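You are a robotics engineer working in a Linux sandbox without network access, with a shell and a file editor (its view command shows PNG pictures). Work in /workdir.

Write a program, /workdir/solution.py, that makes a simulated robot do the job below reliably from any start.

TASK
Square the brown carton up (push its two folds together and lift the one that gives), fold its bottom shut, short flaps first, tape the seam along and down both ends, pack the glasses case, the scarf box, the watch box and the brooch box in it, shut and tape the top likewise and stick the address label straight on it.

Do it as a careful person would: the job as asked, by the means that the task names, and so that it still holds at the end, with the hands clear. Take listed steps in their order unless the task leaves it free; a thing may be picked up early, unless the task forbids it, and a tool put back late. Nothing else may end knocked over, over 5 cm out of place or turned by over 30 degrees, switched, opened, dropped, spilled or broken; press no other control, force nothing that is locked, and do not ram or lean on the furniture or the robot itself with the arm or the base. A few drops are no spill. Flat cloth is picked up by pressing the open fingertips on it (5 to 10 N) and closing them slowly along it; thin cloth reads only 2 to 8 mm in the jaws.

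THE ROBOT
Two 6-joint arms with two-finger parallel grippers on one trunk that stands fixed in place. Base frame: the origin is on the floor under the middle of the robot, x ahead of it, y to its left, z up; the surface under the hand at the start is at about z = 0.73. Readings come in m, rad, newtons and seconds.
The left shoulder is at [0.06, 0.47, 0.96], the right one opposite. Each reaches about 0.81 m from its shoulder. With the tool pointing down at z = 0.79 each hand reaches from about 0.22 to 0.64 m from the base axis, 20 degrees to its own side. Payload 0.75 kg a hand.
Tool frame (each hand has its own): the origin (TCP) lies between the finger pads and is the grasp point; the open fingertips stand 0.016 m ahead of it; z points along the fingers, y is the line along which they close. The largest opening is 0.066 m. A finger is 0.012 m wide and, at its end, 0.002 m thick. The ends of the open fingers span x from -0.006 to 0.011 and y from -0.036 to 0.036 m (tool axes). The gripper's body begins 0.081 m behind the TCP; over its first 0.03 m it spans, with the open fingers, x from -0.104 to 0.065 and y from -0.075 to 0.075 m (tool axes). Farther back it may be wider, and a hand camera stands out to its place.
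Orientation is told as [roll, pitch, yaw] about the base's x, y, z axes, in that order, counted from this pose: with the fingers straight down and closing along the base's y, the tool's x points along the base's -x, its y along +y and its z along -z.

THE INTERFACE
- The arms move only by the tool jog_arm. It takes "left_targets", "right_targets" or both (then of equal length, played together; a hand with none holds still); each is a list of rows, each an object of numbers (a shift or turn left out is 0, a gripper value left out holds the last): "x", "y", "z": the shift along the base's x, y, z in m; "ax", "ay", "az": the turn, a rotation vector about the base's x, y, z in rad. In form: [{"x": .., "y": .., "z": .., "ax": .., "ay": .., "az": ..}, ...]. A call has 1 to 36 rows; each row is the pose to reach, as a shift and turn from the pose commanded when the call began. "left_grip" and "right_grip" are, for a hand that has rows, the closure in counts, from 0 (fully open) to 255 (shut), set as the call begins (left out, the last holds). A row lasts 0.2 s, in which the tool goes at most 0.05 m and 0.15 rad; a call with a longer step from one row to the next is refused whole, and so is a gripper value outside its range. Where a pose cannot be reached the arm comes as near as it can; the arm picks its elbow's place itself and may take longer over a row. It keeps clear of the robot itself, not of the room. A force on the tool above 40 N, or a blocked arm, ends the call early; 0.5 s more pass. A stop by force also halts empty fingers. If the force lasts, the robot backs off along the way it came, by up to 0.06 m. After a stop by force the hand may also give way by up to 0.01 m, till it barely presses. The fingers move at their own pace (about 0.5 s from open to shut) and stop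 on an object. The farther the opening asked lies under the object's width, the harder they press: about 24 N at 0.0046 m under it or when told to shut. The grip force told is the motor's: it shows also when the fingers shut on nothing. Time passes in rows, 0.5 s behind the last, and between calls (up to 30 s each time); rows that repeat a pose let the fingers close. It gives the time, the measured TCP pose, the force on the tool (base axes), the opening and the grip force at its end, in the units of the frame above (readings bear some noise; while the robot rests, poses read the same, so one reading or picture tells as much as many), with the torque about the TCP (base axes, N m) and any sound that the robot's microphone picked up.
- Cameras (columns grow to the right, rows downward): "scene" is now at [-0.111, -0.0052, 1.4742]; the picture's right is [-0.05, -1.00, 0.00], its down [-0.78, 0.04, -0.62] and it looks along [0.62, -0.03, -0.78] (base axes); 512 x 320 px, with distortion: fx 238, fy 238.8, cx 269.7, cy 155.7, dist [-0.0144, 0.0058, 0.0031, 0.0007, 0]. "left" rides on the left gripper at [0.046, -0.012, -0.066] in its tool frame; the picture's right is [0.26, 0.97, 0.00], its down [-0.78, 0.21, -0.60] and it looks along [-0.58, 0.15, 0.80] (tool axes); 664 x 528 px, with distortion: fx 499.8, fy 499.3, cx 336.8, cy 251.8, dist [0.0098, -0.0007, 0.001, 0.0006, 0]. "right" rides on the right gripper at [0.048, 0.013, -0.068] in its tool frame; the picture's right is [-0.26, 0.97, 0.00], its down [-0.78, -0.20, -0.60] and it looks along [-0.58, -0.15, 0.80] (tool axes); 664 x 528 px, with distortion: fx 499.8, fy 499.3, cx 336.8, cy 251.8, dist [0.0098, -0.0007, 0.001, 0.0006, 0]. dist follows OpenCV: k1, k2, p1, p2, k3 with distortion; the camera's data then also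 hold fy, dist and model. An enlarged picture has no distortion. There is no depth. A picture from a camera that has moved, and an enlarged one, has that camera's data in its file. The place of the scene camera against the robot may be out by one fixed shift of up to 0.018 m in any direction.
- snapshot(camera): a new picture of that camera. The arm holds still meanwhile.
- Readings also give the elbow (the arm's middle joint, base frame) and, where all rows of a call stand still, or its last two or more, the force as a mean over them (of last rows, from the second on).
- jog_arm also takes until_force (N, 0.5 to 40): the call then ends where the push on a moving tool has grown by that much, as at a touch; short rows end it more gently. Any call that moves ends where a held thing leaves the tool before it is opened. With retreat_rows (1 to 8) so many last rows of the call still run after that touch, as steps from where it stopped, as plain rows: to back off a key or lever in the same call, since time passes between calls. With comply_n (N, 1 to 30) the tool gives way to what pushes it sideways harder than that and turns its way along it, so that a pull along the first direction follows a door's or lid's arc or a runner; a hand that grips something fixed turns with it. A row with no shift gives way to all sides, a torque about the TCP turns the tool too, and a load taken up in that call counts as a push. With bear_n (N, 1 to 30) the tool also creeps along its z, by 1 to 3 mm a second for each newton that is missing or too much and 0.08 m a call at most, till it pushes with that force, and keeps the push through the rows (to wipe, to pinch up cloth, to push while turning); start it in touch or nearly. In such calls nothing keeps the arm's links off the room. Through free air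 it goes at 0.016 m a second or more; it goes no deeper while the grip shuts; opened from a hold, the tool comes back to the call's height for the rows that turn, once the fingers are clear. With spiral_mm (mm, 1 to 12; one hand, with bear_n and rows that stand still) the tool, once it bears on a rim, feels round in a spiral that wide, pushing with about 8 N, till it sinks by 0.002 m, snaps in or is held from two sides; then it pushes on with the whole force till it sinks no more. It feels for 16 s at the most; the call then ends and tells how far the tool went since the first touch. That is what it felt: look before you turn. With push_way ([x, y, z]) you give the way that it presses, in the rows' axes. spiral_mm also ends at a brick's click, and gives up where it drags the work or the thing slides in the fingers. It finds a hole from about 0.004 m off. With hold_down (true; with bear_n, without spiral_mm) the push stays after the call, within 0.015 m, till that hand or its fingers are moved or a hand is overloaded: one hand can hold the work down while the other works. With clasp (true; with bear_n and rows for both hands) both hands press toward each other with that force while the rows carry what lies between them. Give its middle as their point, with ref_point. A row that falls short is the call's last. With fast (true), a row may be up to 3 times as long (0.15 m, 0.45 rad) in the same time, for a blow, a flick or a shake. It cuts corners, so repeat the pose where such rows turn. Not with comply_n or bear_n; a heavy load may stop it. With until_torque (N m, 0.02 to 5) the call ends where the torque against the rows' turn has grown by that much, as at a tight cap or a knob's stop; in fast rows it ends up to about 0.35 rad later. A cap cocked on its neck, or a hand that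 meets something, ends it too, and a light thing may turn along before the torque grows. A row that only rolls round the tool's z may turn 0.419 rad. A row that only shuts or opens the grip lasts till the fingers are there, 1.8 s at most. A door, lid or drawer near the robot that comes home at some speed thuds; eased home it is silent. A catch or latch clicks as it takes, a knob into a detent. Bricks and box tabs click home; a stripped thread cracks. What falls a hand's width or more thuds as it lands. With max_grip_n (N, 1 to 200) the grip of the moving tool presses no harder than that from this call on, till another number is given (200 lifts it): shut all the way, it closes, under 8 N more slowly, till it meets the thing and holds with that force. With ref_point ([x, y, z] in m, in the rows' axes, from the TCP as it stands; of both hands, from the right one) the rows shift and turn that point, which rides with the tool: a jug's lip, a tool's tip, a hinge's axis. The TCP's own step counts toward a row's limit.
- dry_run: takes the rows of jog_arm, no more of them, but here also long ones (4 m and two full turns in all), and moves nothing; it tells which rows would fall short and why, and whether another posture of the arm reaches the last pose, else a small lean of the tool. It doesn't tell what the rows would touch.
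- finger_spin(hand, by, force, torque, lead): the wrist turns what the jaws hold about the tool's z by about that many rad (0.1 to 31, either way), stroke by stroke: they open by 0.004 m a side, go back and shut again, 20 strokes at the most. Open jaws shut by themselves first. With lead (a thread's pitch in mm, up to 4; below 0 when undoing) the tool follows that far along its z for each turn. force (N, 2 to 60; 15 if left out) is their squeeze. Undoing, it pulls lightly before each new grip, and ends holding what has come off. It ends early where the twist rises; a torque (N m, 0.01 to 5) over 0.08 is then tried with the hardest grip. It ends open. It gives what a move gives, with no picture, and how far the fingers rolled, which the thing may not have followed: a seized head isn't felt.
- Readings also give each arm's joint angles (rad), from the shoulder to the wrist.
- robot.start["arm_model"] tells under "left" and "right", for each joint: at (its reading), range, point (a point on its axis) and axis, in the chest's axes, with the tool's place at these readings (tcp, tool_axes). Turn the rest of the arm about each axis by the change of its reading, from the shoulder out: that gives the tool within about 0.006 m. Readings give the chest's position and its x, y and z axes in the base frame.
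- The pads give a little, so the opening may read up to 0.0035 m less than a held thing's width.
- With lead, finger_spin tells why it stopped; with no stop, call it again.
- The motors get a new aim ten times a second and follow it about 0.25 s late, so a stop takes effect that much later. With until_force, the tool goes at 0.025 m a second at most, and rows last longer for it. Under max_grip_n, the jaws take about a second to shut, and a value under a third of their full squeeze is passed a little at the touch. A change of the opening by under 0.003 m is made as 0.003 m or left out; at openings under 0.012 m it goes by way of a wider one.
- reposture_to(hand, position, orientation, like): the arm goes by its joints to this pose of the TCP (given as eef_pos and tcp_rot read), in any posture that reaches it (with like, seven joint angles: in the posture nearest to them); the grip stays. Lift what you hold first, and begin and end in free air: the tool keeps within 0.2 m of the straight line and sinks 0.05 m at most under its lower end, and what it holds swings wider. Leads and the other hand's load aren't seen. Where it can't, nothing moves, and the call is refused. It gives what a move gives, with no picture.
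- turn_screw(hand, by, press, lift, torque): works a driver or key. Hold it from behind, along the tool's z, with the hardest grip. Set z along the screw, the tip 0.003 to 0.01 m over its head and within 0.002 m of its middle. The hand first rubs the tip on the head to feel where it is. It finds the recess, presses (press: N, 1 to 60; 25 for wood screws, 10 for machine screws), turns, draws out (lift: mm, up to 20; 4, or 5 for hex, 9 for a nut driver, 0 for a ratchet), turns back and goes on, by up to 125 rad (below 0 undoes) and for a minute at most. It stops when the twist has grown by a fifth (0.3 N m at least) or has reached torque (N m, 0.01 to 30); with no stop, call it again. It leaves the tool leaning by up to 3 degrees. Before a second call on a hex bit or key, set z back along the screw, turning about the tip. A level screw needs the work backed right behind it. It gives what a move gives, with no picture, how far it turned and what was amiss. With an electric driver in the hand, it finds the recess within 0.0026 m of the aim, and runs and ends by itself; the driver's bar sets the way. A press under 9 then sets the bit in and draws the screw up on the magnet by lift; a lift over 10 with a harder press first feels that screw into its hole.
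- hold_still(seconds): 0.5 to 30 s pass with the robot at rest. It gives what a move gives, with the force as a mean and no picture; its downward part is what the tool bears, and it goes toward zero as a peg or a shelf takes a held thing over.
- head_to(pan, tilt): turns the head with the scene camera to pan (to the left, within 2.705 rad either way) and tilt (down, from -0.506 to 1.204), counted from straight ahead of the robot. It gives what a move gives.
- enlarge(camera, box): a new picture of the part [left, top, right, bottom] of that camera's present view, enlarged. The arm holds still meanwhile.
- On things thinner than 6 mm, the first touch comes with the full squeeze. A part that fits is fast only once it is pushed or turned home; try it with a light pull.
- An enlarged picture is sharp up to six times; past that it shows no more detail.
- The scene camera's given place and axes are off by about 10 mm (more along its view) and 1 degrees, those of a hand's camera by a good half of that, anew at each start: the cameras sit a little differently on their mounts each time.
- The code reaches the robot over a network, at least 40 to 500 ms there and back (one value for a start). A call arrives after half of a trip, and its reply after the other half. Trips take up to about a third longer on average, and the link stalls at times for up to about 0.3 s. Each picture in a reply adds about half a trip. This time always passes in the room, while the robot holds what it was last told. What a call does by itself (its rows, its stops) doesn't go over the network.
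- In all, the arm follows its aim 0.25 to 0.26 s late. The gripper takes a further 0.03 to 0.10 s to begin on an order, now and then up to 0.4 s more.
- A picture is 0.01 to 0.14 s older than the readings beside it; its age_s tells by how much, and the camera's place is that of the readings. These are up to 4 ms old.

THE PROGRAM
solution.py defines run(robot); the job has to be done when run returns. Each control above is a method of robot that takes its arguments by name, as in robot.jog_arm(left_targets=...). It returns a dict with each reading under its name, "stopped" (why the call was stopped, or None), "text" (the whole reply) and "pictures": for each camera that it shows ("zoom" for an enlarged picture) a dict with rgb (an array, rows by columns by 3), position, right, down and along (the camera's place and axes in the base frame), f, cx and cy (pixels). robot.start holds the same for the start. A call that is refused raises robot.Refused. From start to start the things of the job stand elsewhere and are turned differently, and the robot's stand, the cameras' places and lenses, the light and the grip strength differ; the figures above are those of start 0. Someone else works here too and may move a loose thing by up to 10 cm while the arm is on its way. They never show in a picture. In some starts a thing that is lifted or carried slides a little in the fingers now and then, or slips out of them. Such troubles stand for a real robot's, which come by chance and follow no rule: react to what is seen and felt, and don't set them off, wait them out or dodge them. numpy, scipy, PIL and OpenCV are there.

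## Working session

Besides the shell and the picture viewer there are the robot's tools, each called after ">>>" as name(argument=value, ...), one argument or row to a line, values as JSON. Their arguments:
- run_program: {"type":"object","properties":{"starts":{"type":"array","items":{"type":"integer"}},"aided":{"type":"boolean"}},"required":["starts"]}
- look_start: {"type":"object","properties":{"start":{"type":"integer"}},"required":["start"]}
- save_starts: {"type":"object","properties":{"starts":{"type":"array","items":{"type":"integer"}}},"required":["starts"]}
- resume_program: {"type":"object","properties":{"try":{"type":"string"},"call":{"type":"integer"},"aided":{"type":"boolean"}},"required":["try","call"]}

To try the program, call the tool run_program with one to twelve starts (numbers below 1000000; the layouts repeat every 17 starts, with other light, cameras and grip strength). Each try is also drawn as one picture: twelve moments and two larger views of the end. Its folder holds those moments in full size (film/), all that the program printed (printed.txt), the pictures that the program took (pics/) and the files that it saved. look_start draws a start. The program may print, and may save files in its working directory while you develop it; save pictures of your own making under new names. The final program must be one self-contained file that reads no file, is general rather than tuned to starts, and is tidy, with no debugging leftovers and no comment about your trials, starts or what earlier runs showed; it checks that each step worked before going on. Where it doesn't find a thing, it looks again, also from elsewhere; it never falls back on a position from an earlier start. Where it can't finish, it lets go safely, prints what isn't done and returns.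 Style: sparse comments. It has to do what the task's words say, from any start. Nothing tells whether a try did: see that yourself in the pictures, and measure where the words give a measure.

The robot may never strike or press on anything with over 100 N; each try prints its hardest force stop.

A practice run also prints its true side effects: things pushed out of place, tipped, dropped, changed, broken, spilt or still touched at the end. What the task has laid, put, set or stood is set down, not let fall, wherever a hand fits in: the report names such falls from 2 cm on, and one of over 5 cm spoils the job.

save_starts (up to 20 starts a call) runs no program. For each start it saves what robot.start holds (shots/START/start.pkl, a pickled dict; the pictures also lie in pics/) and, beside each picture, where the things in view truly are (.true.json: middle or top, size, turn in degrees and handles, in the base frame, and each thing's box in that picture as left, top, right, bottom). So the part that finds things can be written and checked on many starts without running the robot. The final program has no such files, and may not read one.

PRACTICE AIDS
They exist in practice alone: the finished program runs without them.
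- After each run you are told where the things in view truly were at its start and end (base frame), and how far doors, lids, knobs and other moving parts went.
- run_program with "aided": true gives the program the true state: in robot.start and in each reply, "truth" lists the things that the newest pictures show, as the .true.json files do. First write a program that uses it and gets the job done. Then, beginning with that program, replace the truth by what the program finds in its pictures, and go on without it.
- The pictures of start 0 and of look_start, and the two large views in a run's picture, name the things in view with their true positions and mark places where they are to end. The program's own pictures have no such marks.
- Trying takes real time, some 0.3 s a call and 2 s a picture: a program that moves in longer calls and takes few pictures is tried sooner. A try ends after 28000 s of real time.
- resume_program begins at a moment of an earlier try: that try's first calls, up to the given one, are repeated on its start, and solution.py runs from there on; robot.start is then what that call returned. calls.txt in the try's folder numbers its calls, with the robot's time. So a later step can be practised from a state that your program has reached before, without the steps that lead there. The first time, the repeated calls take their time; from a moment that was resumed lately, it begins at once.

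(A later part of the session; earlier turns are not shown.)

```bash
cd /workdir && cat dev/step.py && cat dev/job.py && cat dev/env.py && cat src/90_job.py
```

```text
from env import *
def run(robot):
    rig=begin(robot); rig.verbose=0; rig.showfit=0
    for n,(yawed,lean,F,S) in enumerate(((.2,0,1.2,45),(0,-.3,1.2,45),(.2,0,2.2,45),(.1,-.25,2.2,30))):
        print('VARIANT',yawed,lean,F,S)
        t=Taping(rig,False); t.rock=HANGING
        if n:
            put_gun_back(rig); fetch_gun(rig); t.arrive(); box=t.box
            rig.line('left',beside_seam(box),beside_seam(box,0.03),speed=0.01)
            t.yawed,t.lean=yawed,lean
            rig.go('right',t.pose(-END-0.022,0.07,S),pace=0.6)
        t.yawed,t.lean=yawed,lean
        t.roll((-END - 0.022, 0.01, S), (-END - 0.022, -0.006, S), speed=0.012); rig.settle('right'); gshow(t,'before')
        t.roll((-END + 0.002, -0.006, S), speed=0.004, rest=1); gshow(t,'slid')
        old=t.box; box=find_box(rig,old); a=t.where()[0]
        rig.line('left',beside_seam(box),beside_seam(box,0,9),speed=0.01)
        print('   C',((t.pose(a,-.006,S,1)[0]-t.pose(a,-.006,S)[0])@rz(box.yaw)*1000).round(1))
        t.roll((a,-0.006,S,F),speed=0.004,rest=1); gshow(t,'on')
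        t.roll((a,-DEPTH,S,F),speed=0.004,rest=1); gshow(t,'down')
        t.roll((-END - 0.02, -DEPTH, S), (-END - 0.03, 0.06, S), speed=0.012)
        rig.go("right", gun_way(rig.home)[-1], pace=0.6)
        end_taped(rig,find_box(rig,box),-1)
from env import *
import env,traceback
VERBOSE=0
def run(robot,upto=99,stage=None):
    rig=begin(robot); rig.verbose=VERBOSE; rig.showfit=0; rig.blocks.update(ROOM)
    if stage is not None: rig.stage=stage
    for i,(name,step) in enumerate(env.STEPS[:upto]):
        if i<getattr(rig,'stage',0): continue
        t=time.process_time()
        if not attempt(rig,step): print('FAILED',name); return
        rig.stage=i+1; mark(rig,f'{i}:{name.replace(" ","_")} cpu {time.process_time()-t:.0f}')
"""dev harness: loads src/*.py into this namespace and adds state saving and truth"""
import glob,os,pickle,time,sys
for _f in sorted(glob.glob('/workdir/src/*.py')): exec(compile(open(_f).read(),_f,'exec'))
np.set_printoptions(precision=3,suppress=True,linewidth=170)
deg=np.degrees
class Spy:
    def __init__(s,robot):
        s._r=robot; s.start=robot.start; s.Refused=robot.Refused; s.n=0; s.truth={}; s.fresh={}; s.last=robot.start; s.log=[]; s._take(robot.start)
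    def _take(s,r):
        if 'left_eef_pos' in r: s.last=r
        for t in r.get('truth') or []: s.truth[t['name']]=t
        if r.get('truth') and r.get('pictures'): s.fresh={t['name']:t for t in r['truth']}
    def __getattr__(s,k):
        f=getattr(s._r,k)
        def g(**kw):
            s.n+=1
            try: r=f(**kw)
            except s.Refused as e: print(f'   [{s.n}] REFUSED {k}',str(e)[:200]); raise
            s._take(r)
            extra=[l for l in r['text'].split('\n') if l and not l.startswith(('time','left_','right_','chest','head','left joints','right joints','stops so far','hardest'))]
            if extra and k not in('snapshot','enlarge','head_to'): print(f'   [{s.n}]>>',' | '.join(extra).replace('the force on the tool changed by as much as was asked; the commanded pose now lies on the row\'s line, as far along as the tool got','touch')[:200])
            if r.get('stopped') and 'left_force' in r: print('     F',r['left_force'],r['right_force'],'qL',r['left_joint angles'],'qR',r['right_joint angles'])
            return r
        return g
def _key(r): return vec(r['time'],*r['left_eef_pos'],*r['right_eef_pos'])
def mark(rig,name):
    spy=rig.robot; rig.now=spy.hold_still(seconds=0.5)
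    d={k:v for k,v in rig.__dict__.items() if k!='robot'}
    pickle.dump((d,spy.n,spy.truth),open('/workdir/state/%s.pkl'%'_'.join(map(str,_key(rig.now))),'wb')); print(f'MARK {name} call {spy.n} t={rig.now["time"]}')
def begin(robot,cls=None):
    spy=Spy(robot); cls=cls or Rig
    if robot.start['time']==0: return cls(spy)
    me=_key(robot.start); c=[]
    for f in glob.glob('/workdir/state/*.pkl'):
        d=abs(vec([float(x) for x in os.path.basename(f)[:-4].split('_')])-me)
        if d[1:].max()<0.006 and d[0]<30: c.append((round(d[1:].max()*1000+d[0],1),-os.path.getmtime(f),f))
    d,spy.n,t=pickle.load(open(min(c)[2],'rb')); spy.truth={**t,**spy.truth}; print('resumed, mismatch',min(c)[0])
    rig=cls.__new__(cls); rig.__dict__.update(d); rig.robot=spy; rig.now=robot.start
    rig.rips=getattr(rig,'rips',0); rig.home=getattr(rig,'home',None)
    if 'drift' not in d:
        rig.drift={h:np.zeros(6) for h in HANDS}; rig.trim={h:np.zeros(6) for h in HANDS}; rig.weight={h:(0.,np.zeros(3)) for h in HANDS}
    return rig
def say(rig,tag='',hs=HANDS):
    for h in hs:
        p,R=rig.pose(h)
        print(f"[{rig.robot.n}] {tag} {h[0]} p={p} e={((p-rig.aim[h][0])*1000).round()} er={deg(rotvec(R@rig.aim[h][1].T)).round()} F={vec(rig.now[h+'_force']).round()} w={rig.width(h)}".replace(". "," ").replace(".]","]").replace("  "," "))
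def cframe(rig):
    """carton centre and axes (to left wall, to back wall, to top) from the newest truth"""
    T={k.replace('brown carton','').strip():v for k,v in rig.robot.fresh.items() if k.startswith('brown carton')}
    M={'':(0,-.0867,0),'back wall':(0,.0867,0),'left wall':(.1218,0,0),'right wall':(-.1218,0,0)}
    a=[];w=[]
    for k,v in M.items():
        if k in T: a.append(v); w.append(T[k]['centre'])
    for s,m in (('front',(0,-.0867,.051)),('back',(0,.0867,.051)),('left',(.1218,0,.047)),('right',(-.1218,0,.047))):
        for e,g in (('top',1),('bottom',-1)):
            k=f'{s} {e} flap'
            if k in T: a.append((m[0],m[1],m[2]*g)); w.append(T[k]['pivot'])
    if len(a)<3: return np.zeros(3),np.eye(3)
    a=vec(a);w=vec(w); R=Rotation.align_vectors(w-w.mean(0),a-a.mean(0))[0].as_matrix()
    return w.mean(0)-R@a.mean(0),R
def cshow(rig,tag=''):
    c,R=cframe(rig); o=[]; F=rig.robot.fresh
    for n in ('left wall','left bottom','right bottom','front bottom','back bottom','left top','right top','front top','back top'):
        t=F.get('brown carton '+n+('' if 'wall' in n else ' flap'))
        if n=='left wall' and not t: t=F.get('brown carton right wall')
        o.append('%.0f'%t['now'] if t else '?')
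    print(f'{tag}:',f'c={c} long={R[:,0].round(2)} up={R[:,2].round(2)}' if o[0]=='?' or abs(float(o[0])-90)<15 else '',f'wall {o[0]} B',*o[1:5],'T',*o[5:]); return c,R
def _note(rig,tag,times=2.2):
    rig.zoom(vec(0.42,-0.17,0.87),times)
    if tag in('touch','lifted','in','dragged'): print(tag,end=' ')
    else: cshow(rig,tag)
    if getattr(rig,'verbose',1): say(rig,'')
    if tag in('touch','lifted','in','out','dragged'):
        h=[h for h in HANDS if norm(rig.aim[h][0]-PARK[h][0])>.05]; say(rig,'',h)
        near=[t for n,t in rig.robot.fresh.items() if n in ITEMS and h and norm(vec(t['centre'])-rig.pose(h[0])[0])<.1]
        if tag in('lifted','in'): print('     ',*[f"{t['name'][:5]} {t['centre']} {t['yaw']} tilt {t['tilt']}" for t in near])
Rig.note=_note
def now(rig,n):
    t=rig.robot.fresh.get('brown carton '+n) or rig.robot.truth.get('brown carton '+n); return t['now']
def gshow(tp,tag=''):
    rig,box=tp.rig,tp.box
    rig.zoom(box.at(0,0,0.03),2.0)
    g=rig.robot.fresh.get('red tape gun')
    o,G=rig.gun; p,R=rig.pose('right'); B=np.c_[box.along,box.across,Z]; t=''
    if g:
        d=unit(vec(g['centre'])-g['handles'][0]); dl=(R@G).T@d
        A=Rotation.align_vectors([d,(R@G)[:,2]],[unit(vec(.0934,.017,0)),Z],[np.inf,1])[0].as_matrix()
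        ro=vec(g['handles'][0])+A@vec(.234,-.032,0); c,C=cframe(rig)
        al=C[:,0]*np.sign(C[:,0]@box.along); up=C[:,2]*np.sign(C[2,2]); T=np.c_[al,np.cross(up,al),up]
        u,v,w=(R@G).T; m=-deg(dl[2]); dt=g['tilt']-deg(np.arccos(w[2]))
        de,rho=np.linalg.solve([[.984,-.179],[-u[2],v[2]]],[m,dt]) if -u[2]<.85 else (m,0)
        t=f"TRUE {((T.T@(ro-c)-Z*.0505)*1000).round()} tw {deg(np.arctan2(dl[1],dl[0])-np.arctan2(0.017,0.0934)):.1f} droop {de:.1f} roll {rho:.0f} tilt {g['tilt']} box {(c[:2]*1000).round()}"
    print(f"   {tag} n {(tp.where()*1000).round()} rock {deg(tp.rock):.1f} {t}".replace(". "," ").replace(".]","]"))
def true_feeder(rig):
    l=rig.robot.truth['address label']; a=rad(l['yaw']); f=vec(l['centre'])+heading(a+np.pi/2)*0.026
    return [block(f,a,.06,.059,.805),block(l['centre'],a,.038,.057,.806)]
def ishow(rig):
    for n in SIZES:
        t=rig.robot.fresh.get(n)
        if t: print('   ',n[:5],t['centre'],t['yaw'],t['tilt'],end=';')
    print()
def lshow(rig,tag,cam='left'):
    p,R=rig.pose(cam); rig.zoom(p+R[:,2]*0.05,5); l=rig.robot.fresh.get('address label')
    print(tag,'tip',p+R[:,2]*.016,'w',rig.width('left'),l and (l['centre'],l['yaw'],l['tilt'],l['foot_top_z']))

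_search=Rig.search
def _s(rig,what,spot,point,times,free=()):
    n=[0]
    def sp(v):
        n[0]+=1; r=spot(v)
        if not r: print(f'   [{rig.robot.n}] miss {what} #{n[0]}',getattr(env_last,'v',''))
        return r
    r=_search(rig,what,sp,point,times,free)
    if what=='carton' and getattr(rig,'showfit',1) and not rig.gun: print(f'   fit {r.middle[:2]} {deg(r.yaw):.0f}',r.flaps.round() if hasattr(r,'flaps') else round(deg(r.angle)),env_last.v)
    return r
Rig.search=_s
class env_last: v=''
_likeness=likeness
def likeness(*a):
    r=_likeness(*a); env_last.v=vec(r).round(3); return r
_edge_match=edge_match
def edge_match(*a):
    r=_edge_match(*a); env_last.v=vec(r).round(3); env_last.all.append(env_last.v[0]); return r
env_last.all=[]

def gauge(rig):
    """rigid map truth -> my frame, from items and gun on the table"""
    if not hasattr(rig,'gau'):
        a=[];b=[]
        for n in ITEMS+['address label']:
            t=rig.robot.truth.get(n)
            if t and n in rig.things: a.append(t['centre'][:2]); b.append(rig.things[n].middle[:2])
        t=rig.robot.truth['red tape gun']; g=rig.things['tape gun']
        a+=[t['handles'][0][:2]]*3; b+=[(g.origin+rz(g.yaw)@vec(-.234,.032,0))[:2]]*3
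        a=vec(a);b=vec(b);A=a-a.mean(0);B=b-b.mean(0); th=np.arctan2((A[:,0]*B[:,1]-A[:,1]*B[:,0]).sum(),(A*B).sum())
        R=rz(th); rig.gau=R,np.r_[b.mean(0),0]-R@np.r_[a.mean(0),0]
        print('gauge',deg(th).round(2),rig.gau[1],'res',((a@R[:2,:2].T+rig.gau[1][:2]-b)*1000).round().ravel())
    return rig.gau
def fine(rig,tag=''):
    rig.zoom(vec(0.42,-0.17,0.89),3); F=rig.robot.fresh; c,R=cframe(rig)
    print(tag,c[:2],*[f"{n[0]}{F['brown carton '+n]['now']:.1f}" if 'brown carton '+n in F else '?' for n in ('left wall','left bottom flap','right bottom flap','front bottom flap','back bottom flap')],'up',R[:2,2].round(3),
      *[f"{h[0]} e={((rig.pose(h)[0]-rig.aim[h][0])*1000).round()} F={vec(rig.now[h+'_force']).round()}".replace(". "," ").replace(".]","]") for h in HANDS])


# The job. Each step begins by looking, so that it can be done again after a hitch.


def stand(rig):
    review_items(rig)
    if isinstance(rig.things["carton"], Sleeve):
        square_up(rig)
        stand_on_top(rig, rig.things["carton"], free_place(rig, 0.41, -0.18, 90, HIGH_RIM).middle)


def swing_bottom(rig):
    rig.park("left")
    slide(rig, rig.things["carton"].near_yaw(rad(125)), free_place(rig, 0.4, -0.17, 158, HIGH_RIM, play=0.015), (0, 1))


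def swing_top(rig):
    rig.park("left")
    slide(rig, rig.things["carton"].near_yaw(0), free_place(rig, 0.4, -0.17, -22, LOW_RIM, play=0.015), (-1, 0))


def seal(rig, packed):
    box = rig.things["carton"].near_yaw(0)
    held = box.flaps.min() > 80 and seam_taped(rig, find_box(rig, box, free=HANDS)).sum() > 3
    if not held:
        fold_long_flaps(rig, packed)
    tape_seam(rig, not held)
    rig.park(*HANDS)
    rig.note("taped", 3)


def turn_up(rig):
    review_items(rig)
    if rig.things["carton"].rim > LOW_RIM:
        turn_over(rig, rig.things["carton"].near_yaw(0), free_place(rig, 0.42, -0.21, -5, LOW_RIM))


STEPS = [("find the things", take_stock),
         ("square the carton up", square_up),
         ("stand it on its top", stand),
         ("fold the bottom's short flaps", lambda rig: fold_short_flaps(rig, False)),
         ("turn it for taping", swing_bottom),
         ("shut and tape the bottom", lambda rig: seal(rig, False)),
         ("turn it upright", turn_up),
         ("spread the top's long flaps", splay_long_flaps),
         ("pack the four things", pack),
         ("turn it for taping", swing_top),
         ("fold the top's short flaps", lambda rig: fold_short_flaps(rig, True)),
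         ("shut and tape the top", lambda rig: seal(rig, True)),
         ("stick the label on", stick_label)]


def make_safe(rig):
    """Lays the tape gun back, lets go of the rest and parks the hands."""
    if rig.gun and holding(rig, "right"):
        with contextlib.suppress(Failed):
            rig.resync("right")
            rig.shift("right", Z * 0.05 if rig.aim["right"][0][2] < 1.1 else 0 * Z, speed=0.015)
        with contextlib.suppress(Failed):
            put_gun_back(rig)
    rig.gun = None
    for hand in HANDS[::-1]:
        with contextlib.suppress(Failed):
            rig.withdraw(hand)


def attempt(rig, step):
    for _ in range(3):
        try:
            step(rig)
            return True
        except (Failed, rig.robot.Refused) as trouble:
            print("Trouble:", trouble)
            print([f"{f.name}:{f.lineno}" for f in __import__("traceback").extract_tb(trouble.__traceback__)[1:]])  #dev
            rig.note("trouble")
            make_safe(rig)
    return False


def run(robot):
    rig = Rig(robot)
    for n, (_, step) in enumerate(STEPS):
        if not attempt(rig, step):
            print("Not done:", "; ".join(name for name, _ in STEPS[n:]))
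            return
    print("The carton is packed, taped and labelled.")
```

```bash
cd /workdir && cat src/10_geometry.py src/20_rig.py
```

```text
"""Squares, folds, tapes, packs and labels a carton with two arms."""
import contextlib
import itertools

import cv2
import numpy as np
from scipy.optimize import least_squares
from scipy.spatial.transform import Rotation

HANDS = ("left", "right")
SIDE = {"left": 1, "right": -1}
TABLE = 0.73
FULL = 0.066
X, Y, Z = np.eye(3)
DOWN = np.diag([-1.0, 1.0, -1.0])
rad = np.radians


class Failed(Exception):
    """A step did not work and trying again has not helped."""


def vec(*a):
    return np.array(a[0] if len(a) == 1 else a, float)


def norm(v):
    return float(np.linalg.norm(v))


def unit(v):
    return vec(v) / norm(v)


def wrap(a, period=2 * np.pi):
    return (a + period / 2) % period - period / 2


def heading(a):
    return vec(np.cos(a), np.sin(a), 0)


def bearing(v):
    return float(np.arctan2(v[1], v[0]))


def turn(v):
    return Rotation.from_rotvec(v).as_matrix()


def rotvec(R):
    return Rotation.from_matrix(R).as_rotvec()


def spin(axis, a):
    """Rotation matrices about base axis 0, 1 or 2."""
    a = np.asarray(a, float)
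    R = np.zeros(a.shape + (3, 3))
    i, j = (axis + 1) % 3, (axis + 2) % 3
    R[..., axis, axis] = 1
    R[..., i, i] = R[..., j, j] = np.cos(a)
    R[..., j, i] = np.sin(a)
    R[..., i, j] = -np.sin(a)
    return R


def rx(a):
    return spin(0, a)


def ry(a):
    return spin(1, a)


def rz(a):
    return spin(2, a)


def facing(z, x):
    """Tool axes with the fingers along z and the tool's x as near x as can be."""
    z = unit(z)
    x = unit(x - z * (x @ z))
    return np.c_[x, np.cross(z, x), z]


def slanted(way, degrees):
    """Downward, leaning by so many degrees toward a level way."""
    return unit(way) * np.sin(rad(degrees)) - Z * np.cos(rad(degrees))


def tip_at(point, R):
    return point - 0.016 * R[:, 2], R


def between(a, b, t):
    return a[0] + (b[0] - a[0]) * t, turn(rotvec(b[1] @ a[1].T) * t) @ a[1]


# Arm kinematics

LOWER = vec(-3.0, -1.8, 0.035, -2.92, 0.15, -2.92)
UPPER = vec(3.0, 1.2217, 3.106, 2.92, 2.199, 2.92)
STIFFNESS = vec(62, 220, 200, 20, 40, 15)
SAG = vec(0, 0.035, 0.03, 0.07, 0.035, 0)
FRICTION = vec(2.4, 0, 4.4, 3.3, 4.3, 3) / 1000
LOAD_FRICTION = vec(0, 0.027, 0.0086, 0, 0, 0)
UPPER_ARM = vec(0.0595, 0, 0.3)


def shoulder(hand):
    return vec(0.06, 0.47 * SIDE[hand], 0.96)


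def chain(hand, q):
    """TCP, tool axes, elbow and wrist for one or many sets of joint angles."""
    q, s = np.asarray(q), -SIDE[hand]
    R = rz(s * q[..., 0]) @ ry(q[..., 1])
    elbow = shoulder(hand) + R @ UPPER_ARM
    R = R @ ry(q[..., 2])
    wrist = elbow + 0.3 * R[..., 2]
    R = R @ rz(s * q[..., 3]) @ ry(q[..., 4]) @ rz(s * q[..., 5])
    return wrist + 0.2 * R[..., 2], R, elbow, wrist


def forward(hand, q):
    return chain(hand, q)[:2]


def inverse(hand, p, R):
    """Joint angles for a pose; the arm is stretched toward one that is too far."""
    w = p - 0.2 * R[:, 2] - shoulder(hand)
    link, kink = norm(UPPER_ARM), np.arctan2(UPPER_ARM[0], UPPER_ARM[2])
    bend = np.arccos(np.clip((w @ w - link ** 2 - 0.09) / (0.6 * link), -1, 1))
    lean = np.arctan2(norm(w[:2]), w[2]) - np.arctan2(0.3 * np.sin(bend), link + 0.3 * np.cos(bend))
    M = (rz(bearing(w)) @ ry(lean + bend)).T @ R
    s = -SIDE[hand]
    return vec(s * bearing(w), lean - kink, bend + kink, s * np.arctan2(M[1, 2], M[0, 2]),
               np.arccos(np.clip(M[2, 2], -1, 1)), s * np.arctan2(M[2, 1], -M[2, 0]))


def slack(hand, pose):
    """How far, in rad, the nearest joint is from its end or the arm from being stretched."""
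    q = inverse(hand, *pose)
    return min((q - LOWER).min(), (UPPER - q).min(), (q[2] - 0.33) / 2)


def levers(hand, q, local):
    """How a point on the tool moves with each joint."""
    p, R = forward(hand, q + np.eye(7, 6) * 1e-5)
    points = p + R @ local
    return (points[:6] - points[6]) / 1e-5


def pressing(hand, pose, force, point):
    """The pose to command so that the soft arm, held at this pose, exerts this force at a point."""
    q = inverse(hand, *pose)
    return forward(hand, q + levers(hand, q, pose[1].T @ (point - pose[0])) @ force / STIFFNESS)


# Clearance: the arm is a set of balls, the room a set of upright boxes

HAND_BALLS = vec([(0, s * y, z, r) for s in (-1, 1) for y, z, r in
                  ((0.028, 0.006, 0.012), (0.034, -0.02, 0.018), (0.04, -0.05, 0.026), (0.05, -0.1, 0.03))]
                 + [(0, 0, -0.1, 0.035), (-0.05, 0, -0.1, 0.03), (-0.08, 0, -0.1, 0.028),
                    (0.046, 0, -0.072, 0.024), (0, 0, -0.15, 0.042), (0, 0, -0.2, 0.042)])


def balls(hand, q, load=()):
    p, R, elbow, wrist = chain(hand, np.atleast_2d(q))
    local = np.vstack([HAND_BALLS, *load])
    t = np.linspace(0, 0.85, 6)[:, None]
    centres = np.concatenate([p[:, None] + np.einsum("nij,kj->nki", R, local[:, :3]),
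                              elbow[:, None] + t * (wrist - elbow)[:, None]], 1)
    return centres, np.r_[local[:, 3], np.full(len(t), 0.04)]


def block(centre, yaw, half_x, half_y, top):
    return vec(centre[0], centre[1], yaw, half_x, half_y, top)


def gap_to_blocks(centres, radii, blocks):
    b = vec(blocks)
    d = centres[..., None, :2] - b[:, :2]
    c, s = np.cos(b[:, 2]), np.sin(b[:, 2])
    out = np.stack([abs(d[..., 0] * c + d[..., 1] * s) - b[:, 3], abs(d[..., 1] * c - d[..., 0] * s) - b[:, 4],
                    centres[..., None, 2] - b[:, 5]])
    gap = np.linalg.norm(np.maximum(out, 0), axis=0) + np.minimum(out.max(0), 0)
    return (gap.min(-1) - radii).min(-1)


def hand_points(opening):
    """The hand in finer detail than its balls."""
    fingers = [(x, s * (opening / 2 + 0.001 + min(0.46 * d, 0.026)), 0.016 - d, 0.001) for d in (0, 0.012, 0.025, 0.04, 0.055, 0.065)
               for x in (-0.41 * d, 0.004, 0.009 + 0.2 * d + 0.007 * (d > 0.06)) for s in (-1, 1)]
    body = [(x, y, -0.082, 0.01) for x in (-0.012, 0.012) for y in np.linspace(-0.066, 0.066, 5)]
    return np.vstack([fingers, body, (0.054, 0, -0.085, 0.02), (-0.05, 0, -0.11, 0.025), (-0.085, 0, -0.105, 0.024), HAND_BALLS[-2:]])


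def clearance(hand, pose, blocks, points=hand_points(FULL)):
    centres, radii = balls(hand, inverse(hand, *pose))
    centres = np.vstack([pose[0] + points[:, :3] @ pose[1].T, centres[0, len(HAND_BALLS):]])
    return gap_to_blocks(centres, np.r_[points[:, 3], radii[len(HAND_BALLS):]], blocks)


def gap_between(a, b):
    d = np.linalg.norm(a[0][:, :, None] - b[0][:, None], axis=-1) - a[1][:, None] - b[1]
    return d.min((1, 2))


def joint_line(points, step):
    out = [points[0][None]]
        n = int(abs(b - a).max() / step) + 1
        out.append(a + (b - a) * np.arange(1, n + 1)[:, None] / n)
    return np.vstack(out)


# Cameras

class View:
    """A picture with the place and axes (right, down, along) of its camera."""

    shares, weight = None, 1.0

    def __init__(self, picture):
        self.rgb = np.ascontiguousarray(picture["rgb"], np.uint8)
        self.place = vec(picture["position"])
        u, _, v = np.linalg.svd(np.c_[picture["right"], picture["down"], picture["along"]])
        self.axes = u @ v
        self.focal = vec(picture["f"], picture.get("fy", picture["f"]))
        self.middle = vec(picture["cx"], picture["cy"])
        self.dist = vec(picture.get("dist", np.zeros(5)))

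    def pixel(self, points):
        d = (np.asarray(points, float) - self.place) @ self.axes
        x, y = np.moveaxis(np.clip(d[..., :2] / np.maximum(d[..., 2:], 1e-3), -2, 2), -1, 0)
        k1, k2, p1, p2, k3 = self.dist
        r = x * x + y * y
        g = 1 + k1 * r + k2 * r ** 2 + k3 * r ** 3
        bent = [x * g + 2 * p1 * x * y + p2 * (r + 2 * x * x), y * g + 2 * p2 * x * y + p1 * (r + 2 * y * y)]
        return np.stack(bent, -1) * self.focal + self.middle

    def sees(self, points, margin=2):
        uv = self.pixel(points)
        return ((uv > margin) & (uv < vec(self.rgb.shape[1::-1]) - 1 - margin)).all(-1)

    def sample(self, grid, image=None):
        uv = self.pixel(grid).astype(np.float32)
        return cv2.remap(self.rgb if image is None else image, uv[..., 0], uv[..., 1], cv2.INTER_LINEAR)


def plane(origin, down, right, rows, cols):
    return origin + np.arange(rows)[:, None, None] * down + np.arange(cols)[:, None] * right


# Motion

ROOM = {"table": block((0, 0), 0, 3, 3, TABLE), "platform": block((-0.81, 0), 0, 1, 1, 0.85),
        "mast": block((-1, 0), 0, 1, 0.25, 2),
        "left base": block((0.06, 0.47), 0, 0.06, 0.06, 0.98), "right base": block((0.06, -0.47), 0, 0.06, 0.06, 0.98)}
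PARK = {"left": (vec(0.32, 0.5, 1.02), DOWN), "right": (vec(0.3, -0.64, 1.02), DOWN)}


class Rig:
    """Moves the arms in true coordinates and takes pictures with corrected cameras."""

    def __init__(self, robot):
        self.robot, self.now = robot, robot.start
        self.offset = {h: np.zeros(6) for h in HANDS}
        self.askew = {c: np.zeros(6) for c in HANDS + ("scene",)}
        self.sent = {h: self.reading(h) for h in HANDS}
        self.aim = dict(self.sent)
        self.trim = {h: np.zeros(6) for h in HANDS}
        self.drift = {h: np.zeros(6) for h in HANDS}
        self.weight = {h: (0.0, np.zeros(3)) for h in HANDS}
        self.unsure = set(HANDS)
        self.load = {h: () for h in HANDS}
        self.blocks = dict(ROOM, unseen=block((0, 0), 0, 3, 3, 0.82), back=block((1.66, 0), 0, 1, 3, 0.98))
        self.mount, self.overview, self.table_tint, self.things = {}, None, {}, {}
        self.rise, self.edge, self.rips, self.gun, self.home = np.zeros(3), 0.2, 0, None, None
        for h in HANDS:
            view, (p, R) = View(robot.start["pictures"][h]), self.reading(h)
            self.mount[h] = R.T @ (view.place - p), R.T @ view.axes

    def reading(self, hand):
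        return vec(self.now[hand + "_eef_pos"]), Rotation.from_euler("xyz", self.now[hand + "_tcp_rot"]).as_matrix() @ DOWN

    def joints(self, hand):
        return np.delete(vec(self.now[hand + "_joint angles"]), 2) + self.offset[hand]

    def pose(self, hand):
        p, R = forward(hand, self.joints(hand))
        return p + self.rise, R

    def tip(self, hand):
        p, R = self.pose(hand)
        return p + 0.016 * R[:, 2]

    def width(self, hand):
        return self.now[hand + "_gripper_width"]

    def allowance(self, hand, q):
        """What the joints must be told beyond their aim, for their offsets, sag and friction."""
        lift = levers(hand, q, vec(-0.02, 0, -0.1))[:, 2]
        newtons, point = self.weight[hand]
        return (SAG * lift + newtons * levers(hand, q, point)[:, 2] / STIFFNESS + self.trim[hand] - self.offset[hand]
                + (FRICTION + LOAD_FRICTION * abs(lift)) * self.drift[hand])

    def adopt(self, hand):
        """Takes the read pose as the commanded one."""
        self.sent[hand], self.aim[hand] = self.reading(hand), self.pose(hand)
        self.trim[hand], self.drift[hand] = np.zeros(6), np.zeros(6)

    def follow(self, ways, speed=0.03, swing=0.12, rest=0, grips=None, **options):
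        """Leads the hands through equally long lists of poses. Tells why they stopped early, if they did."""
        def split(starts, ends, length, angle):
            n = 1 + int(max(max(norm(b[0] - a[0]) / length, norm(rotvec(b[1] @ a[1].T)) / angle) for a, b in zip(starts, ends)))
            return [[between(a, b, (i + 1) / n) for a, b in zip(starts, ends)] for i in range(n)]

        def told(hand, pose):
            q = inverse(hand, *pose)
            if slack(hand, pose) < -0.1:
                raise Failed(f"the {hand} hand cannot reach {pose[0].round(2)}")
            self.drift[hand] = np.clip(self.drift[hand] + (q - inverse(hand, *self.aim[hand])) / 0.003, -1, 1)
            self.aim[hand] = pose
            p, R = forward(hand, q + self.allowance(hand, q))
            return forward(hand, np.clip(inverse(hand, p - self.rise, R), np.minimum(LOWER, -UPPER), UPPER - 0.003))

        steps = [[self.sent[h] for h in ways]]
        for poses in zip(*ways.values()):
            for step in split([self.aim[h] for h in ways], poses, speed, swing):
                steps += split(steps[-1], [told(h, pose) for h, pose in zip(ways, step)], 0.0495, 0.149)
        rows = dict(zip(ways, map(list, zip(*steps))))
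        rows = {h: r[1:] + r[-1:] * rest for h, r in rows.items()}
        for h, opening in (grips or {}).items():
            options[h + "_grip"] = int(round(255 * (1 - np.clip(opening / 0.066, 0, 1))))
        while any(rows.values()):
            n = min(next((i for i, (_, R) in enumerate(r) if i == 36 or norm(rotvec(R @ self.sent[h][1].T)) > 2.8), len(r))
                    for h, r in rows.items())
            for h, r in rows.items():
                p0, R0 = self.sent[h]
                options[h + "_targets"] = [dict(zip(("x", "y", "z", "ax", "ay", "az"), np.r_[p - p0, rotvec(R @ R0.T)].tolist()))
                                           for p, R in r[:n]]
            self.now = self.robot.jog_arm(**options)
            self.rips += sum(line.count("rip") for line in self.now["text"].splitlines() if line.startswith("heard"))
            why = self.now["stopped"] or ("out of reach" if "out of reach" in self.now["text"] else None)
            if why:
                for h in ways:
                    self.adopt(h)
                    self.unsure.add(h)
                if "until_force" not in options:
                    raise Failed(why)
                return why
            for h, r in rows.items():
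                self.sent[h], rows[h] = r[n - 1], r[n:]
        return None

    def lead(self, steps, **options):
        return self.follow({h: [step[h] for step in steps] for h in HANDS}, **options)

    def line(self, hand, *poses, grip=None, **options):
        return self.follow({hand: poses}, grips=None if grip is None else {hand: grip}, **options)

    def shift(self, hand, by, **options):
        return self.line(hand, (self.aim[hand][0] + by, self.aim[hand][1]), **options)

    def grip(self, hand, opening, rest=3, **options):
        self.line(hand, self.aim[hand], grip=opening, rest=rest, **options)
        return self.width(hand)

    def settle(self, *hands, within=0.002):
        """Takes out what is left between the aimed and the reached pose."""
        for _ in range(3):
            off = [h for h in hands if norm(self.aim[h][0] - self.pose(h)[0]) > within
                   or norm(rotvec(self.aim[h][1] @ self.pose(h)[1].T)) > 12 * within]
            if not off:
                return
            for h in off:
                miss = inverse(h, *self.aim[h]) - inverse(h, *self.pose(h))
                self.trim[h] = np.clip(self.trim[h] + miss, -0.05, 0.05)
                self.drift[h] = np.clip(self.drift[h] + miss / 0.003, -1, 1)
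            self.follow({h: [self.aim[h]] for h in off}, rest=1)

    def effort(self, ways):
        """The force with which hands push these ways, judged by how far they stay behind."""
        lag = sum((self.aim[h][0] - self.pose(h)[0]) @ way for h, way in ways.items())
        return lag / sum((pressing(h, self.aim[h], way, self.tip(h))[0] - self.aim[h][0]) @ way for h, way in ways.items())

    def resync(self, hand):
        """After a stop the commanded pose is not known exactly, so it is set anew."""
        told = self.reading(hand)
        try:
            self.now = self.robot.reposture_to(hand=hand, position=told[0].tolist(), orientation=list(self.now[hand + "_tcp_rot"]),
                                               like=list(self.now[hand + "_joint angles"]))
        except self.robot.Refused:
            return
        self.adopt(hand)
        self.sent[hand] = told
        self.unsure.discard(hand)

    def route(self, hand, goal, beside):
        other = HANDS[1 - HANDS.index(hand)]
        still = balls(other, beside, self.load[other])
        start = inverse(hand, *self.aim[hand])

        def gaps(q):
            moving = balls(hand, q, self.load[hand])
            return np.minimum(gap_to_blocks(*moving, list(self.blocks.values())), gap_between(moving, still))

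        ends, rng = gaps(vec(start, goal)) - 0.004, np.random.default_rng(0)
        if gap_between(balls(hand, goal, self.load[hand]), still)[0] < -0.01:
            return None
        up = vec(0, -0.25, 0, 0, 0, 0)
        tries = [[start + up * a, goal + up * b] for a, b in ((0, 0), (0, 1), (1, 0), (1, 1), (2, 1), (1, 2), (2, 2))]
        for spread in np.linspace(0.1, 0.9, 500):
            tries.append([start + (goal - start) * t + up + rng.normal(0, spread, 6) for t in (0.25, 0.75)])
        for vias in tries:
            q = joint_line([start, *[v if norm(v - e) == 0 else np.clip(v, LOWER + 0.12, UPPER - 0.12)
                                     for v, e in zip(vias, (start, goal))], goal], 0.035)
            need = np.minimum(np.minimum(ends[0] + 0.08 * abs(q - start).max(1), ends[1] + 0.08 * abs(q - goal).max(1)), 0.02)
            if q[:, 2].min() > min(0.33, start[2], goal[2]) - 0.01 and (gaps(q) > need).all():
                return q
        return None

    def travel(self, goals, pace=1.0, grips=None, **options):
        """Brings hands to poses through free air, by their joints."""
        for h in self.unsure & set(goals):
            self.resync(h)
        for order in (list(goals), list(goals)[::-1])[:len(goals)]:
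            at, routes = {h: inverse(h, *self.aim[h]) for h in HANDS}, {}
            for h in order:
                at[h] = inverse(h, *goals[h])
                routes[h] = self.route(h, at[h], at[HANDS[1 - HANDS.index(h)]])
                self.trim[h] = np.zeros(6)
            if all(q is not None for q in routes.values()):
                break
        else:
            raise Failed("no free way for the " + " and ".join(goals) + " arm")
        n, timed = 1, {}
        for h, q in routes.items():
            p, R = forward(h, q)
            cost = np.max([np.linalg.norm(np.diff(p, axis=0), axis=1) / 0.04, abs(np.diff(q, axis=0)).max(1) / 0.17,
                           Rotation.from_matrix(R[1:] @ R[:-1].transpose(0, 2, 1)).magnitude() / 0.13], 0)
            timed[h] = np.r_[0, np.cumsum(cost + 1e-9)] / pace
            n = max(n, int(timed[h][-1]) + 1)
        rows = {h: np.c_[tuple(np.interp(np.linspace(0, t[-1], n + 1)[1:], t, c) for c in routes[h].T)] for h, t in timed.items()}
        together = len(rows) == 1 or gap_between(*[balls(h, rows[h], self.load[h]) for h in HANDS]).min() > 0.02
        for group in [list(rows)] if together else [[h] for h in rows]:
            why = self.follow({h: list(zip(*forward(h, rows[h]))) for h in group}, speed=0.05, swing=0.15, rest=1,
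                              grips={h: g for h, g in (grips or {}).items() if h in group}, **options)
            if why:
                return why
        return None

    def go(self, hand, pose, grip=None, **options):
        return self.travel({hand: pose}, grips=None if grip is None else {hand: grip}, **options)

    def park(self, *hands):
        away = {h: PARK[h] for h in hands if norm(self.aim[h][0] - PARK[h][0]) > 0.03}
        if away:
            self.travel(away)

    def withdraw(self, *hands):
        """Eases off, lets go and backs the hands away along their fingers and upward, as far as they easily can."""
        for h in hands:
            self.resync(h)
            self.load[h], self.weight[h] = (), (0.0, np.zeros(3))
        for h in hands:
            p, R = self.aim[h]
            away = max(((p - R[:, 2] * back + Z * up, R) for back, up in ((0.04, 0.05), (0.07, 0), (0, 0.06), (0.03, 0))),
                       key=lambda pose: min(slack(h, pose), 0.02))
            with contextlib.suppress(Failed):
                self.grip(h, min(self.width(h) + 0.012, FULL), max_grip_n=200)
                self.line(h, away, speed=0.015)
        self.park(*hands)

    def others(self, *names):
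        return [b for name, b in self.blocks.items() if name not in names]

    def camera(self, name, given, offset=None, askew=None):
        """Where a camera truly is. Given is its told place and axes or, on a hand, the arm's read joints."""
        e = self.askew[name] if askew is None else askew
        if name == "scene":
            return given[0] + e[:3] + self.rise, turn(e[3:]) @ given[1]
        p, R = forward(name, given + (self.offset[name] if offset is None else offset))
        return p + R @ (self.mount[name][0] + e[:3]) + self.rise, R @ turn(e[3:]) @ self.mount[name][1]

    def corrected(self, name, picture):
        view = View(picture)
        view.name, view.given = name, (view.place, view.axes)
        if name != "scene":
            R = view.axes @ self.mount[name][1].T
            view.given = inverse(name, view.place - R @ self.mount[name][0], R)
        view.place, view.axes = self.camera(name, view.given)
        return view

    def look(self, name):
        return self.corrected(name, self.robot.snapshot(camera=name)["pictures"][name])

    def zoom(self, point, times):
        """An enlarged picture of the scene camera round a point."""
        if self.overview is None:
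            self.overview = self.look("scene")
        size = vec(self.overview.rgb.shape[1::-1])
        half = size / times / 2
        uv = np.clip(self.overview.pixel(point), half, size - 1 - half)
        reply = self.robot.enlarge(camera="scene", box=[int(v) for v in np.r_[uv - half, uv + half]])
        return self.corrected("scene", reply["pictures"]["zoom"])

    def glances(self, point, times, free=()):
        """Ever wider pictures of a place, then with the free hands out of the way, then from these hands."""
        yield self.zoom(point, times)
        yield self.zoom(point, times * 0.65)
        if free:
            self.park(*free)
            yield self.zoom(point, times * 0.8)
            yield self.zoom(point, 1.8)
        for hand in free:
            view = self.peer(hand, point, [point + vec(dx, SIDE[hand] * dy, up) for dx, dy, up in
                                           ((0, 0.15, 0.33), (-0.1, 0.25, 0.3), (-0.15, 0, 0.3))])
            self.park(hand)
            if view:
                yield view

    def search(self, what, spot, point, times, free=()):
        for view in self.glances(point, times, free):
            found = spot(view)
            if found:
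                return found
        raise Failed(f"the {what} is not seen as it should be")

    def peer(self, hand, target, places):
        """A picture of a point from the first of these camera places that the hand can take."""
        for place in places:
            poses = [(place - R @ self.mount[hand][0], R) for R in (facing(target - place, heading(a) + 0.01 * Z) @ self.mount[hand][1].T
                                                                    for a in np.linspace(0, 2 * np.pi, 24, endpoint=False))]
            poses.sort(key=lambda pose: abs(inverse(hand, *pose)[5]) * 0.05 - min(slack(hand, pose), 0.25))
            for pose in poses[:12]:
                if slack(hand, pose) > 0.05 and gap_to_blocks(*balls(hand, inverse(hand, *pose)), list(self.blocks.values()))[0] > 0.02:
                    self.go(hand, pose)
                    return self.look(hand)
        return None
```

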